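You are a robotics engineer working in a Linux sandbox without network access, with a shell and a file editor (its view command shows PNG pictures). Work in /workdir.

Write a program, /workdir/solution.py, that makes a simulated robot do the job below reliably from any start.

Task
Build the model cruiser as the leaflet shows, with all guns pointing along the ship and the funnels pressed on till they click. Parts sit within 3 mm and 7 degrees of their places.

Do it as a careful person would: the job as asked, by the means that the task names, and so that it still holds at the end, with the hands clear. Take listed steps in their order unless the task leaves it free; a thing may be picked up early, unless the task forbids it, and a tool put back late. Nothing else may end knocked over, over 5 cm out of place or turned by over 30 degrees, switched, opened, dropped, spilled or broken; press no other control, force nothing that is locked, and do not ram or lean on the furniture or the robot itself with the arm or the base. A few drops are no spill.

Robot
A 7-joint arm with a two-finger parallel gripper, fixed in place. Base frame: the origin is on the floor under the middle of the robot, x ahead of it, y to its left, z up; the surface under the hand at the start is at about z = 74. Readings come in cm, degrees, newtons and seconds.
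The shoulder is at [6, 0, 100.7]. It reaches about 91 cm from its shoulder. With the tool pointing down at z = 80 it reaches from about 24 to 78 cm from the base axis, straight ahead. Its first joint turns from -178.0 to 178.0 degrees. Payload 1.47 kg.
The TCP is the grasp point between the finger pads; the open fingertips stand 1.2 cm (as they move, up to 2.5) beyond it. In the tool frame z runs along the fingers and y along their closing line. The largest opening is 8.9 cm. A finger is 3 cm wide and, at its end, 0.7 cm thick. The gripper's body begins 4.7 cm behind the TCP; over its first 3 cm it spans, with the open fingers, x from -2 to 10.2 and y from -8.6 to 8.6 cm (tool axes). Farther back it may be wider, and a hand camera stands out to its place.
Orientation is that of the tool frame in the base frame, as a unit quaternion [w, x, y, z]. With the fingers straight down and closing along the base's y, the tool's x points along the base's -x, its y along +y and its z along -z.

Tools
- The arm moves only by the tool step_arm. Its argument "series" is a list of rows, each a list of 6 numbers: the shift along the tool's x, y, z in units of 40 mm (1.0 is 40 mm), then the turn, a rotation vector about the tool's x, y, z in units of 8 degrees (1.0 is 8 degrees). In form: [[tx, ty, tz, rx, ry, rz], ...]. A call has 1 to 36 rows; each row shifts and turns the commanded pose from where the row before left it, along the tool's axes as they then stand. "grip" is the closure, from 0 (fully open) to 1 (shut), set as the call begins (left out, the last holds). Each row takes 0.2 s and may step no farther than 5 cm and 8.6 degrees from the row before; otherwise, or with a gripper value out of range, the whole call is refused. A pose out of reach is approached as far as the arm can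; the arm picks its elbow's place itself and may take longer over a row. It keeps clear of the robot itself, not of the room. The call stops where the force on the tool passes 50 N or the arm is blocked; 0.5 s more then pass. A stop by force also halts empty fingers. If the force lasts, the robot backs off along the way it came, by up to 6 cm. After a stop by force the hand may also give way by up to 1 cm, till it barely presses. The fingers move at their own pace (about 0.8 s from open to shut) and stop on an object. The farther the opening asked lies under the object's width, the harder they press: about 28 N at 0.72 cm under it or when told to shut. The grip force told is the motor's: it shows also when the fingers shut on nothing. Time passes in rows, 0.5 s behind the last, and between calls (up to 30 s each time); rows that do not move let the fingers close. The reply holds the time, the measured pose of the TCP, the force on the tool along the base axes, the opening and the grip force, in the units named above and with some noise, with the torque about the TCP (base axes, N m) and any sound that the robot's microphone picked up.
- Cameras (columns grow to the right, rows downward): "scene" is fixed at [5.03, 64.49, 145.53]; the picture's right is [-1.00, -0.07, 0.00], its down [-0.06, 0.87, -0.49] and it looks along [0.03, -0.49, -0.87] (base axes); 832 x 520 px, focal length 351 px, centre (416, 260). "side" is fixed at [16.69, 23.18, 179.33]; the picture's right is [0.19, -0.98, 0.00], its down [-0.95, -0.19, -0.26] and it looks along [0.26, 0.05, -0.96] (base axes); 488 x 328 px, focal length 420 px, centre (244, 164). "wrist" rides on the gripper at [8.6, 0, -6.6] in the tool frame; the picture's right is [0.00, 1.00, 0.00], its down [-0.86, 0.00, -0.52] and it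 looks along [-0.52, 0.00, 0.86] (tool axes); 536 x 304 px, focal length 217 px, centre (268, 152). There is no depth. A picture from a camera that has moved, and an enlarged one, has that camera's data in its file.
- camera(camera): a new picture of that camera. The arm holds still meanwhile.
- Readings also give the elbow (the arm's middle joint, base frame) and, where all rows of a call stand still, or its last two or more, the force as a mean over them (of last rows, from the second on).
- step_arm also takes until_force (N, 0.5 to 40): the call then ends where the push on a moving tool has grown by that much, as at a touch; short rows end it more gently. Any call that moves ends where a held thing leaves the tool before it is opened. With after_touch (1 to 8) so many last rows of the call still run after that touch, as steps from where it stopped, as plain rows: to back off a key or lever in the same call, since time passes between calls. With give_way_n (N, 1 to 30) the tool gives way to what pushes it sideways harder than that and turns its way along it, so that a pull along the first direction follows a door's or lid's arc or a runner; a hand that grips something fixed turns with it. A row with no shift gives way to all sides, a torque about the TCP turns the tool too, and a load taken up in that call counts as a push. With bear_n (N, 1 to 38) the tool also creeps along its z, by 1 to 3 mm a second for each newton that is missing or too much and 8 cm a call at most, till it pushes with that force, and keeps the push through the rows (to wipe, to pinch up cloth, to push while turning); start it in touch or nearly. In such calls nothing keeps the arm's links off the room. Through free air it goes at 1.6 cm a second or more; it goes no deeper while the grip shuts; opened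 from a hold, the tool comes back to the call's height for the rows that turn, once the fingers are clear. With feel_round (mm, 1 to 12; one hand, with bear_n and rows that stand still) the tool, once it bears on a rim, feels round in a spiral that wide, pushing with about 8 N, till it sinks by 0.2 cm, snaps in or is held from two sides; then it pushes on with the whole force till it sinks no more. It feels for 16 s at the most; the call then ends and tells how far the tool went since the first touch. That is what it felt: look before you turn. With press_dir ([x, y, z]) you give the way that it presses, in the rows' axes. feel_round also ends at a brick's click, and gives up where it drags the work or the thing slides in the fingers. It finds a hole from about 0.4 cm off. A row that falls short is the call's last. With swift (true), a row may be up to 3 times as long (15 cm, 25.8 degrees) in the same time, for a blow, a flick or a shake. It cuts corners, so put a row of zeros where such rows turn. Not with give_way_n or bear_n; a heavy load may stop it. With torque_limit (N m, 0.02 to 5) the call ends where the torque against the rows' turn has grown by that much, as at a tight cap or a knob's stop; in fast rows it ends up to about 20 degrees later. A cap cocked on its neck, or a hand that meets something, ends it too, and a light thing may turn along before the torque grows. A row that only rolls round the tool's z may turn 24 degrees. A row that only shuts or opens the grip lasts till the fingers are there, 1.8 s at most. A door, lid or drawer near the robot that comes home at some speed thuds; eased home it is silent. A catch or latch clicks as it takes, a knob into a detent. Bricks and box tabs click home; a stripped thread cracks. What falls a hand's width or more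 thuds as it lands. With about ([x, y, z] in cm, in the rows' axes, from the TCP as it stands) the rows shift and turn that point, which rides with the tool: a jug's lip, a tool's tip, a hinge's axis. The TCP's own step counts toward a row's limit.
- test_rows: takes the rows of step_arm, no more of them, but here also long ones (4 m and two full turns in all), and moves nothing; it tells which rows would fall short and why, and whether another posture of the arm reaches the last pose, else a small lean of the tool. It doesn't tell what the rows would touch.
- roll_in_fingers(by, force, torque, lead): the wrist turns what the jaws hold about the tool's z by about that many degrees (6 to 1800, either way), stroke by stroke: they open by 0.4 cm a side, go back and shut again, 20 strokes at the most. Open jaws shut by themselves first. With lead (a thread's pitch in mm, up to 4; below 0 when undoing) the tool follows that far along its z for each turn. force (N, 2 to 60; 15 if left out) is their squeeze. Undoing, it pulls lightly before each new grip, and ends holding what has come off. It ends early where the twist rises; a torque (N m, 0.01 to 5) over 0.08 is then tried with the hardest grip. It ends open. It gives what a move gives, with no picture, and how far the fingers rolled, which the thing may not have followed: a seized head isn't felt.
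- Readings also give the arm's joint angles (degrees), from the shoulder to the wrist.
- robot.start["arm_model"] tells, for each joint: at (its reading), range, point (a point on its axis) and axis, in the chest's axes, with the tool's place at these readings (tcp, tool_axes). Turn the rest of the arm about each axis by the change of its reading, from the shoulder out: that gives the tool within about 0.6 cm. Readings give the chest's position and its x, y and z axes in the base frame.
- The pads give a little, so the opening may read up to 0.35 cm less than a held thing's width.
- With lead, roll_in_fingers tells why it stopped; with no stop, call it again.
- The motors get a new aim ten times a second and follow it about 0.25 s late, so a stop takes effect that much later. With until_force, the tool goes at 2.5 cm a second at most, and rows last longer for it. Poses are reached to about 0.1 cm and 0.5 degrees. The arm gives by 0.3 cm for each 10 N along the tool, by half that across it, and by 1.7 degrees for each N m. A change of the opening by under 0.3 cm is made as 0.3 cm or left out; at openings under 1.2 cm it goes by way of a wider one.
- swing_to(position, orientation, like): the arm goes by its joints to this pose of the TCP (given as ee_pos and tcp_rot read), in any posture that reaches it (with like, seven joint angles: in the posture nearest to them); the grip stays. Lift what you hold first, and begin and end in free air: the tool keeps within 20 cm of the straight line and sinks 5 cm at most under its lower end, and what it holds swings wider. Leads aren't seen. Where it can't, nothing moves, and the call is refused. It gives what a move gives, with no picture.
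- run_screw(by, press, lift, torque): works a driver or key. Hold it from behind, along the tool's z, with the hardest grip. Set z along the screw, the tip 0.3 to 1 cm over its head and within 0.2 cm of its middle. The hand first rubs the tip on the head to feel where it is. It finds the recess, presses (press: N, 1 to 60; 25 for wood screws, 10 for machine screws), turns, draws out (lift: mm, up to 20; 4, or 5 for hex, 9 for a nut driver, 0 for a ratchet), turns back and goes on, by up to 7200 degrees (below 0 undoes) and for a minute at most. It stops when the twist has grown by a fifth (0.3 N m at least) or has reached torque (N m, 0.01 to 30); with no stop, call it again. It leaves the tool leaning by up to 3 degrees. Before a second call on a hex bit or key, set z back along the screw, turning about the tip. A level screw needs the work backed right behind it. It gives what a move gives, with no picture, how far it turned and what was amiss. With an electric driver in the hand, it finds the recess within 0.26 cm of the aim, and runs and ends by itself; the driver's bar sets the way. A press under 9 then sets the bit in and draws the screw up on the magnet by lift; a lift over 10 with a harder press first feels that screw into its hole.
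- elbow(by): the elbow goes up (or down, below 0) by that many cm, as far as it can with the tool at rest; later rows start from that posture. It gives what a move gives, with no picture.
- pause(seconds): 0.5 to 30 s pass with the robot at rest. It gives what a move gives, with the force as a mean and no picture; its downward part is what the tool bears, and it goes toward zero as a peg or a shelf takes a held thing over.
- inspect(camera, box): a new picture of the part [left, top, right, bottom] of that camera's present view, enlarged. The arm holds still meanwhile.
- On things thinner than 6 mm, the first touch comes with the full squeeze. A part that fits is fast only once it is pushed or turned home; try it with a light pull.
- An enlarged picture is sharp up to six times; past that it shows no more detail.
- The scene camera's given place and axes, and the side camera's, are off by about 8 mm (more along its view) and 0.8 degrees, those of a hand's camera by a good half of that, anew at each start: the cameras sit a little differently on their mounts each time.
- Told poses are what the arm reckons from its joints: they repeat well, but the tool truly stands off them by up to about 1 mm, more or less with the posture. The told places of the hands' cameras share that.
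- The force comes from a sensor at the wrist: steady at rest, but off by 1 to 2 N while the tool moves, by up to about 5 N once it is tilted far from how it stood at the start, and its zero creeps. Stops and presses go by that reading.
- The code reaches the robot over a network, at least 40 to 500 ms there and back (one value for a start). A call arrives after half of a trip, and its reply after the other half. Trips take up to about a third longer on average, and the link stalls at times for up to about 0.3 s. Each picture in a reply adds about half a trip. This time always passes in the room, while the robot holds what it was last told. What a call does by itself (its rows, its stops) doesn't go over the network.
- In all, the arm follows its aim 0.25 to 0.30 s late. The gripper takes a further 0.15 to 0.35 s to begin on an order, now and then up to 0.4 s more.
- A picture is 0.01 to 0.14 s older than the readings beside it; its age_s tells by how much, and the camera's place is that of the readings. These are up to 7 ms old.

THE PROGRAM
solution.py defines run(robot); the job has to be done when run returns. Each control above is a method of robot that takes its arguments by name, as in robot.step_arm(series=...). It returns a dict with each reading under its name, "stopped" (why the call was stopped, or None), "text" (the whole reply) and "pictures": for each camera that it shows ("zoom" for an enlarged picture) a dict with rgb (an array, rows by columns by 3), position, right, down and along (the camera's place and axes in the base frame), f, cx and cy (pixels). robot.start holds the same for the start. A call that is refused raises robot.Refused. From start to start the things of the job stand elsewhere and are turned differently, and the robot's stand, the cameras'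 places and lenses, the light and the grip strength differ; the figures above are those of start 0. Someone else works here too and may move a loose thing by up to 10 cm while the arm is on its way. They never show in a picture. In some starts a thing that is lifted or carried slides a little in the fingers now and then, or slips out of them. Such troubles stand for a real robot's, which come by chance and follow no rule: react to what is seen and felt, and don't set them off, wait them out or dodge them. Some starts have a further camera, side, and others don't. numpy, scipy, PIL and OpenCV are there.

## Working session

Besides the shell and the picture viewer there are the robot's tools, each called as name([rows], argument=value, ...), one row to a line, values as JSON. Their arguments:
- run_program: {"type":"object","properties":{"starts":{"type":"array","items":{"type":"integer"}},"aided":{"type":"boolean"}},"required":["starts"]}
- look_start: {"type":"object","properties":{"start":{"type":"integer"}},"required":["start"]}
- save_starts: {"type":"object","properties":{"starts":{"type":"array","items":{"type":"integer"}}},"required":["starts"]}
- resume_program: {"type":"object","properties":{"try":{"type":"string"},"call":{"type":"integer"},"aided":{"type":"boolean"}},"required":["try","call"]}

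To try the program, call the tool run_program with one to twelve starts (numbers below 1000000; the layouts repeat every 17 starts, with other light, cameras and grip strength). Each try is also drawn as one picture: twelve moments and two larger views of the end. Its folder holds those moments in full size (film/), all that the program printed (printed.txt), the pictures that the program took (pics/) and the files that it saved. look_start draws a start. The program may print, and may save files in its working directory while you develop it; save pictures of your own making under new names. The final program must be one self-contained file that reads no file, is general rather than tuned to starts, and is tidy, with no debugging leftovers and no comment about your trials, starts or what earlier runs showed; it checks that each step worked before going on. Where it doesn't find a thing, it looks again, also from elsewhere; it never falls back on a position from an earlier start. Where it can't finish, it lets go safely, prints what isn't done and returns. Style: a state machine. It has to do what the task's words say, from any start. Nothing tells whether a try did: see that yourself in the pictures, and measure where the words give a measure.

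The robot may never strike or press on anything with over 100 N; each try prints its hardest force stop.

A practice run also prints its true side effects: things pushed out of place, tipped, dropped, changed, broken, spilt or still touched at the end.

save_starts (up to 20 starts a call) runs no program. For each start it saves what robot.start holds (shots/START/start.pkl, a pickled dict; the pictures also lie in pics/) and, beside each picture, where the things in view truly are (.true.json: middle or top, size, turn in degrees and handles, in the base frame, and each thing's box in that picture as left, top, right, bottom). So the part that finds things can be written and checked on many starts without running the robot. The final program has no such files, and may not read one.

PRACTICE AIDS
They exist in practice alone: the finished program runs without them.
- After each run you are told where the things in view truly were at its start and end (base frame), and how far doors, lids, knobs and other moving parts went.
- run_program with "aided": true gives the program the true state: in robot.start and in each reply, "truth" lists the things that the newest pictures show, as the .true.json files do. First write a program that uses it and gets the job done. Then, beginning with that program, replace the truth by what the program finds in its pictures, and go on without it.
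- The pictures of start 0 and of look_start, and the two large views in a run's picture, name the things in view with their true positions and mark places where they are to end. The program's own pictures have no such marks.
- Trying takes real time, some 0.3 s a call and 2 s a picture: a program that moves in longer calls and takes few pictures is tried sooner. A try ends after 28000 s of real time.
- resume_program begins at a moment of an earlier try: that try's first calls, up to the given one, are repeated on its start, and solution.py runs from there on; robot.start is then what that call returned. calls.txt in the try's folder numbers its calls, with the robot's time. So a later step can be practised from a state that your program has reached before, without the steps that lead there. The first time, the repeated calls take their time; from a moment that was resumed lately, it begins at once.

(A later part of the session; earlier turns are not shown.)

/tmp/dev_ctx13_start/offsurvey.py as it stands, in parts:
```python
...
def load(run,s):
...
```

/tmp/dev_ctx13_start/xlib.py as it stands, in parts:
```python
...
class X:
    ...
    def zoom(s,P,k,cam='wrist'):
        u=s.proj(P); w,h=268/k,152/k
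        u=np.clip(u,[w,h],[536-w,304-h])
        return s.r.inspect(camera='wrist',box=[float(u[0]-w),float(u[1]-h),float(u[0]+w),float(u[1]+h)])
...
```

```bash
cd /workdir; python3 - <<'E'
from PIL import Image, ImageDraw
import glob, json, numpy as np
runs=sorted(glob.glob('runs/045_start*'))
w,h=402,228
M=Image.new('RGB',(w*4,h*3))
for k,r in enumerate(runs):
    fs=sorted(glob.glob(r+'/pics/*zoom.png'))
    wide=[f for f in fs[-12:] if 370<json.load(open(f[:-3]+'json'))['f']<420]
    f=wide[1] if len(wide)>1 else wide[0]
    tail=[g for g in wide]
    # the view with most black funnel tops: take the middle-of-ship one
    f=max(tail,key=lambda g:(lambda a:((a[...,0]>1.25*a[...,1])&(a[...,2]<0.3*a[...,0])&(a[...,0]>70)).mean())(np.asarray(Image.open(g).convert('RGB')).astype(float)))
    i=Image.open(f).convert('RGB').resize((w,h)); ImageDraw.Draw(i).text((5,5),r[-3:]+' '+f.split('/')[-1],fill=(255,0,0))
    M.paste(i,((k%4)*w,(k//4)*h))
M.save('v/m.png')
for r in ('runs/045_start158','runs/045_start161'):
    print(r)
    for f in sorted(glob.glob(r+'/pics/*.json')):
        d=json.load(open(f)); n=int(f.split('/')[-1][:3])
        if n>(380 if r.endswith('158') else 500): print(n,int(d['f']),np.round(d['position']).astype(int).tolist(),end=' | ')
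    print()
E
```

```text
runs/045_start158
381 216 [51, 61, 96] | 384 527 [51, 61, 94] | 385 216 [51, 61, 94] | 391 553 [51, 61, 98] | 392 256 [51, 61, 98] | 397 898 [35, 61, 90] | 405 562 [51, 60, 99] | 406 216 [51, 60, 99] | 409 541 [51, 60, 97] | 410 216 [51, 60, 97] | 416 807 [50, 60, 100] | 417 261 [50, 60, 100] | 422 646 [35, 32, 81] | 430 599 [50, 50, 102] | 431 216 [50, 50, 102] | 434 576 [50, 50, 99] | 435 216 [50, 50, 99] | 442 599 [52, 47, 101] | 443 257 [52, 47, 101] | 450 667 [53, 12, 83] | 458 614 [54, 45, 105] | 459 216 [54, 45, 105] | 462 593 [54, 45, 99] | 463 216 [54, 45, 99] | 468 597 [54, 45, 99] | 469 216 [54, 45, 99] | 474 600 [54, 45, 99] | 475 216 [54, 45, 99] | 483 618 [56, 41, 100] | 484 265 [56, 41, 100] | 492 665 [52, 10, 83] | 501 607 [57, 42, 105] | 502 216 [57, 42, 105] | 505 587 [57, 41, 99] | 506 216 [57, 41, 99] | 513 608 [59, 38, 100] | 514 261 [59, 38, 100] | 520 373 [77, 30, 96] | 527 757 [40, 65, 104] | 528 216 [40, 65, 104] | 531 758 [40, 65, 100] | 532 216 [40, 65, 100] | 539 358 [41, 65, 102] | 540 269 [41, 65, 102] | 545 370 [78, 33, 96] | 552 769 [59, 45, 104] | 553 216 [59, 45, 104] | 556 770 [59, 45, 100] | 557 216 [59, 45, 100] | 565 356 [59, 44, 103] | 566 268 [59, 44, 103] | 572 1202 [21, 43, 90] | 580 568 [42, 66, 107] | 581 216 [42, 66, 107] | 584 543 [42, 66, 104] | 585 216 [42, 66, 104] | 594 1042 [42, 65, 105] | 595 264 [42, 65, 105] | 601 1183 [59, 15, 87] | 608 554 [61, 30, 105] | 609 216 [61, 30, 105] | 612 535 [61, 30, 102] | 613 216 [61, 30, 102] | 623 1039 [61, 29, 103] | 624 263 [61, 29, 103] | 627 396 [49, 45, 104] | 631 397 [54, 40, 107] | 634 396 [67, 24, 104] | 
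runs/045_start161
502 358 [30, -31, 95] | 509 714 [62, -16, 102] | 510 216 [62, -16, 102] | 513 714 [62, -16, 98] | 514 216 [62, -16, 98] | 521 341 [62, -16, 101] | 522 257 [62, -16, 101] | 529 1132 [39, 20, 88] | 536 525 [58, 8, 106] | 537 216 [58, 8, 106] | 540 505 [57, 9, 103] | 541 216 [57, 9, 103] | 552 994 [58, 8, 104] | 553 252 [58, 8, 104] | 556 1218 [63, 19, 108] | 557 308 [63, 19, 108] | 562 1136 [65, 16, 104] | 570 532 [56, 25, 106] | 571 216 [56, 25, 106] | 574 513 [56, 26, 103] | 575 216 [56, 26, 103] | 585 995 [56, 26, 103] | 586 252 [56, 26, 103] | 591 1138 [41, 31, 88] | 599 359 [33, 33, 102] | 602 358 [35, 10, 102] | 608 358 [43, 22, 103] | 611 674 [41, 28, 93] | 614 672 [28, 28, 93] | 617 671 [38, 16, 93] | 622 1136 [42, 30, 87] | 630 523 [51, -18, 105] | 631 216 [51, -18, 105] | 635 502 [51, -18, 102] | 636 216 [51, -18, 102] | 647 994 [51, -19, 102] | 648 252 [51, -19, 102] | 653 386 [52, 9, 107] | 656 387 [52, -5, 107] | 659 387 [51, -19, 107] | 
```

View /workdir/v/m.png

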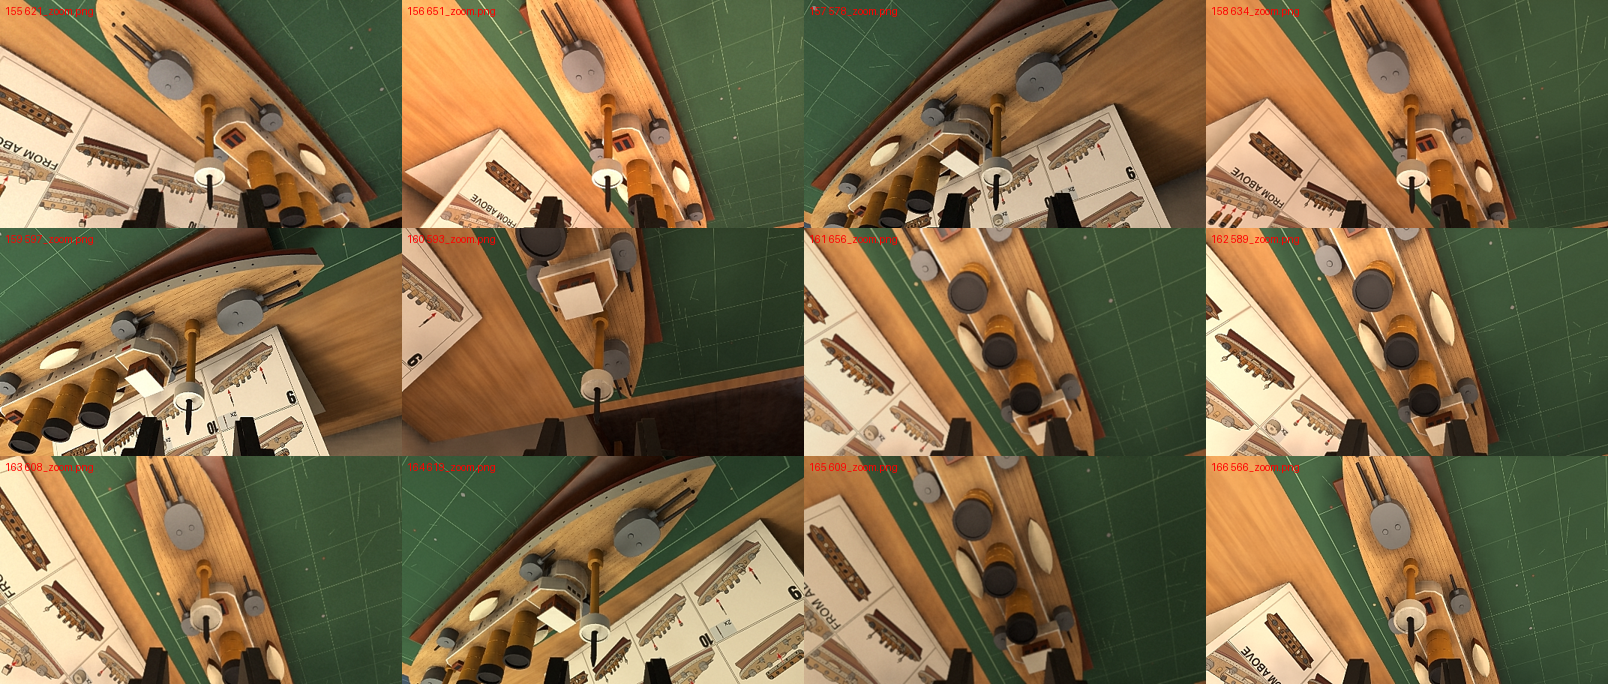

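```bash
cd /workdir; python3 - <<'E'
from PIL import Image, ImageDraw
import glob, json, numpy as np
w,h=402,228
tiles=[]
for s in (155,156,158,160,163,166):
    r=f'runs/045_start{s}'
    fs=sorted(glob.glob(r+'/pics/*zoom.png'))
    last=max(k for k,f in enumerate(fs) if json.load(open(f[:-3]+'json'))['f']<300 and json.load(open(fs[k-1][:-3]+'json'))['f']>900 and json.load(open(f[:-3]+'json'))['position'][2]>99 and k<len(fs)-2)
    wide=[f for f in fs[-12:] if 370<json.load(open(f[:-3]+'json'))['f']<420]
    tiles.append(wide[1])
tiles+=[f'runs/045_start161/pics/{n}_zoom.png' for n in (552,556,562,585)]
r='runs/045_start158'
for f in sorted(glob.glob(r+'/pics/*.json')):
    d=json.load(open(f)); n=int(f.split('/')[-1][:3])
    if n<=380: print(n,int(d['f']),np.round(d['position']).astype(int).tolist(),end=' | ')
M=Image.new('RGB',(w*4,h*3))
for k,f in enumerate(tiles):
    i=Image.open(f).convert('RGB').resize((w,h)); ImageDraw.Draw(i).text((5,5),f.split('/')[1][-3:]+' '+f.split('/')[-1],fill=(255,0,0))
    M.paste(i,((k%4)*w,(k//4)*h))
M.save('v/m.png')
E
```

```text
0 352 [6, 65, 130] | 0 334 [37, 22, 182] | 0 216 [16, 30, 114] | 4 216 [53, 51, 120] | 8 426 [39, 64, 115] | 11 425 [25, 50, 115] | 15 426 [40, 34, 115] | 19 425 [55, 18, 115] | 25 426 [70, 32, 115] | 28 426 [54, 48, 115] | 32 455 [47, 49, 103] | 36 453 [64, 30, 103] | 40 454 [52, 43, 103] | 44 456 [33, 60, 103] | 51 646 [57, 64, 90] | 63 367 [34, 57, 98] | 68 366 [54, 42, 98] | 72 367 [53, 61, 104] | 76 565 [49, 67, 97] | 79 567 [46, 63, 97] | 83 567 [47, 62, 97] | 89 686 [50, 69, 91] | 104 414 [28, 45, 108] | 110 764 [28, 52, 88] | 118 549 [37, 58, 94] | 119 216 [37, 58, 94] | 122 525 [37, 58, 92] | 123 216 [37, 58, 92] | 129 701 [37, 58, 96] | 130 252 [37, 58, 96] | 135 817 [53, 32, 87] | 143 554 [55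, 50, 93] | 144 216 [55, 50, 93] | 148 532 [55, 50, 91] | 149 216 [55, 50, 91] | 155 748 [55, 50, 95] | 156 269 [55, 50, 95] | 162 823 [47, 30, 89] | 170 559 [49, 47, 94] | 171 216 [49, 47, 94] | 174 536 [49, 47, 91] | 175 216 [49, 47, 91] | 180 746 [48, 47, 95] | 181 268 [48, 47, 95] | 187 825 [33, 74, 90] | 195 576 [54, 51, 96] | 196 216 [54, 51, 96] | 199 550 [54, 51, 93] | 200 216 [54, 51, 93] | 205 757 [54, 51, 97] | 206 272 [54, 51, 97] | 212 707 [62, 8, 89] | 219 551 [43, 52, 94] | 220 216 [43, 52, 94] | 224 532 [43, 52, 92] | 225 216 [43, 52, 92] | 230 649 [43, 52, 96] | 231 261 [43, 52, 96] | 236 702 [27, 47, 88] | 242 414 [21, 45, 108] | 247 699 [32, 43, 88] | 255 553 [60, 45, 94] | 256 216 [60, 45, 94] | 259 532 [60, 45, 91] | 260 216 [60, 45, 91] | 266 641 [60, 45, 95] | 267 258 [60, 45, 95] | 273 585 [36, 47, 87] | 280 558 [46, 55, 93] | 281 216 [46, 55, 93] | 284 540 [46, 55, 91] | 285 216 [46, 55, 91] | 292 543 [46, 54, 95] | 293 272 [46, 54, 95] | 298 578 [34, 77, 92] | 306 592 [65, 34, 99] | 307 216 [65, 34, 99] | 310 562 [66, 35, 96] | 311 216 [66, 35, 96] | 316 545 [63, 37, 99] | 317 272 [63, 37, 99] | 322 396 [49, 45, 104] | 326 395 [54, 40, 107] | 329 397 [67, 24, 104] | 335 216 [38, 42, 89] | 343 584 [45, 55, 96] | 344 216 [45, 55, 96] | 347 561 [45, 55, 93] | 348 216 [45, 55, 93] | 355 216 [45, 55, 96] | 356 264 [45, 55, 96] | 361 396 [49, 45, 104] | 364 397 [54, 39, 107] | 367 396 [67, 24, 104] | 372 593 [34, 59, 88] | 380 551 [51, 61, 96] | 
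```

View /workdir/v/m.png

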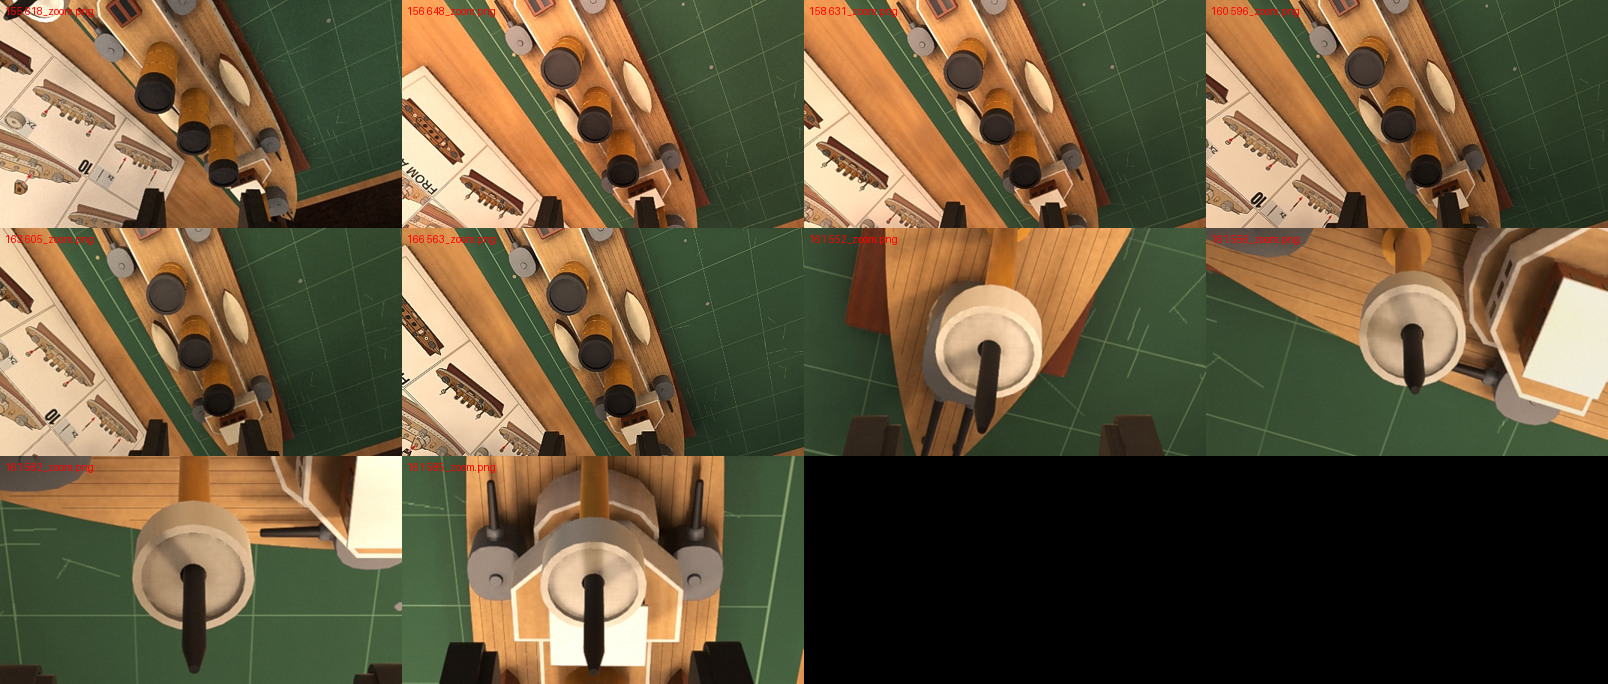

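```bash
cd /workdir; python3 - <<'E'
from PIL import Image, ImageDraw
w,h=536,304
M=Image.new('RGB',(w*3,h*2))
for k,n in enumerate((44,51,63,68,72,89)):
    i=Image.open(f'runs/045_start158/pics/{n:03d}_zoom.png').convert('RGB'); ImageDraw.Draw(i).text((5,5),str(n),fill=(255,0,0))
    M.paste(i,((k%3)*w,(k//3)*h))
M.save('v/m.png')
E
sed -n 44,62p runs/045_start158/calls.txt | tr '\n' ';'; cmp solution.py /tmp/final_v4.py && cmp solution.py runs/045_start158/solution.py && echo same
```

```text
44 92.8 s step_arm;45 94.6 s step_arm;46 95.8 s step_arm;47 102.0 s step_arm;48 103.1 s pause;49 103.1 s inspect;50 111.0 s step_arm;51 112.8 s step_arm;52 113.9 s pause;53 114.0 s inspect;54 119.5 s step_arm;55 120.5 s pause;56 120.6 s inspect;57 137.7 s step_arm;58 138.8 s pause;59 138.9 s inspect;60 142.7 s step_arm;61 143.8 s pause;62 143.9 s inspect;same
```

View /workdir/v/m.png

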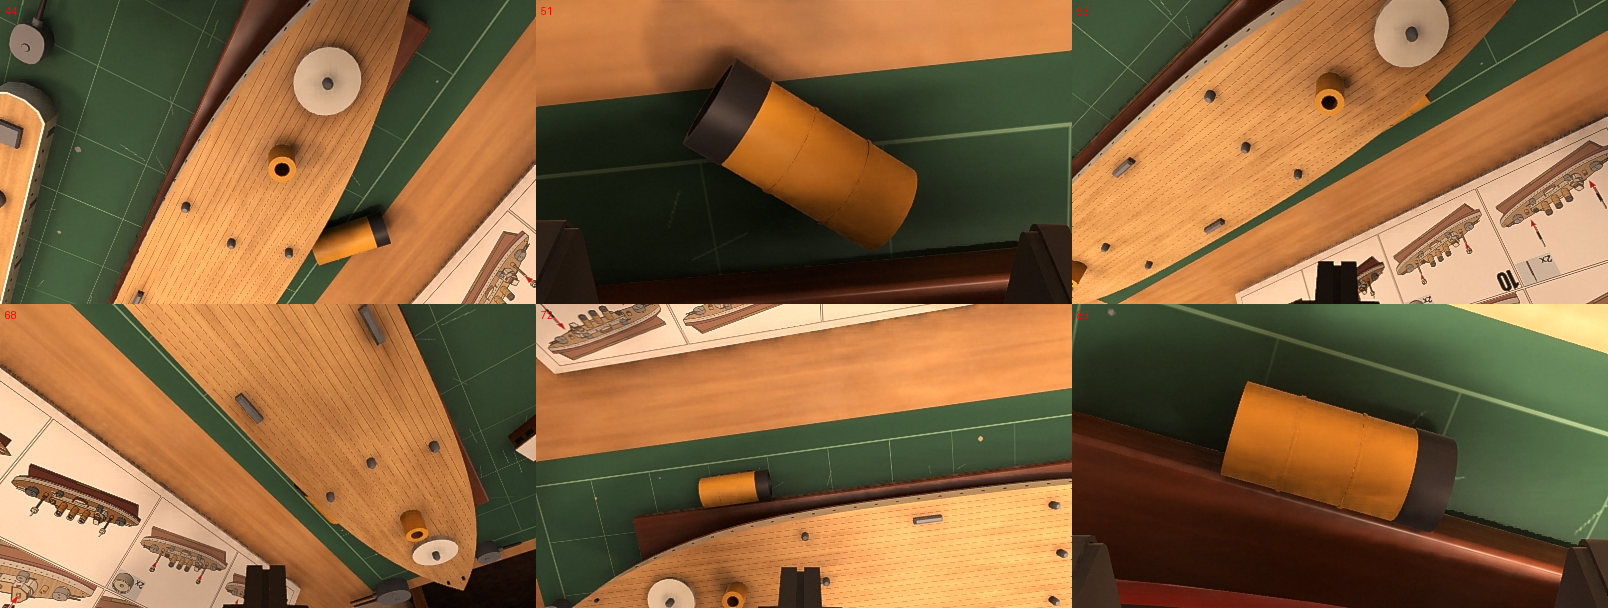

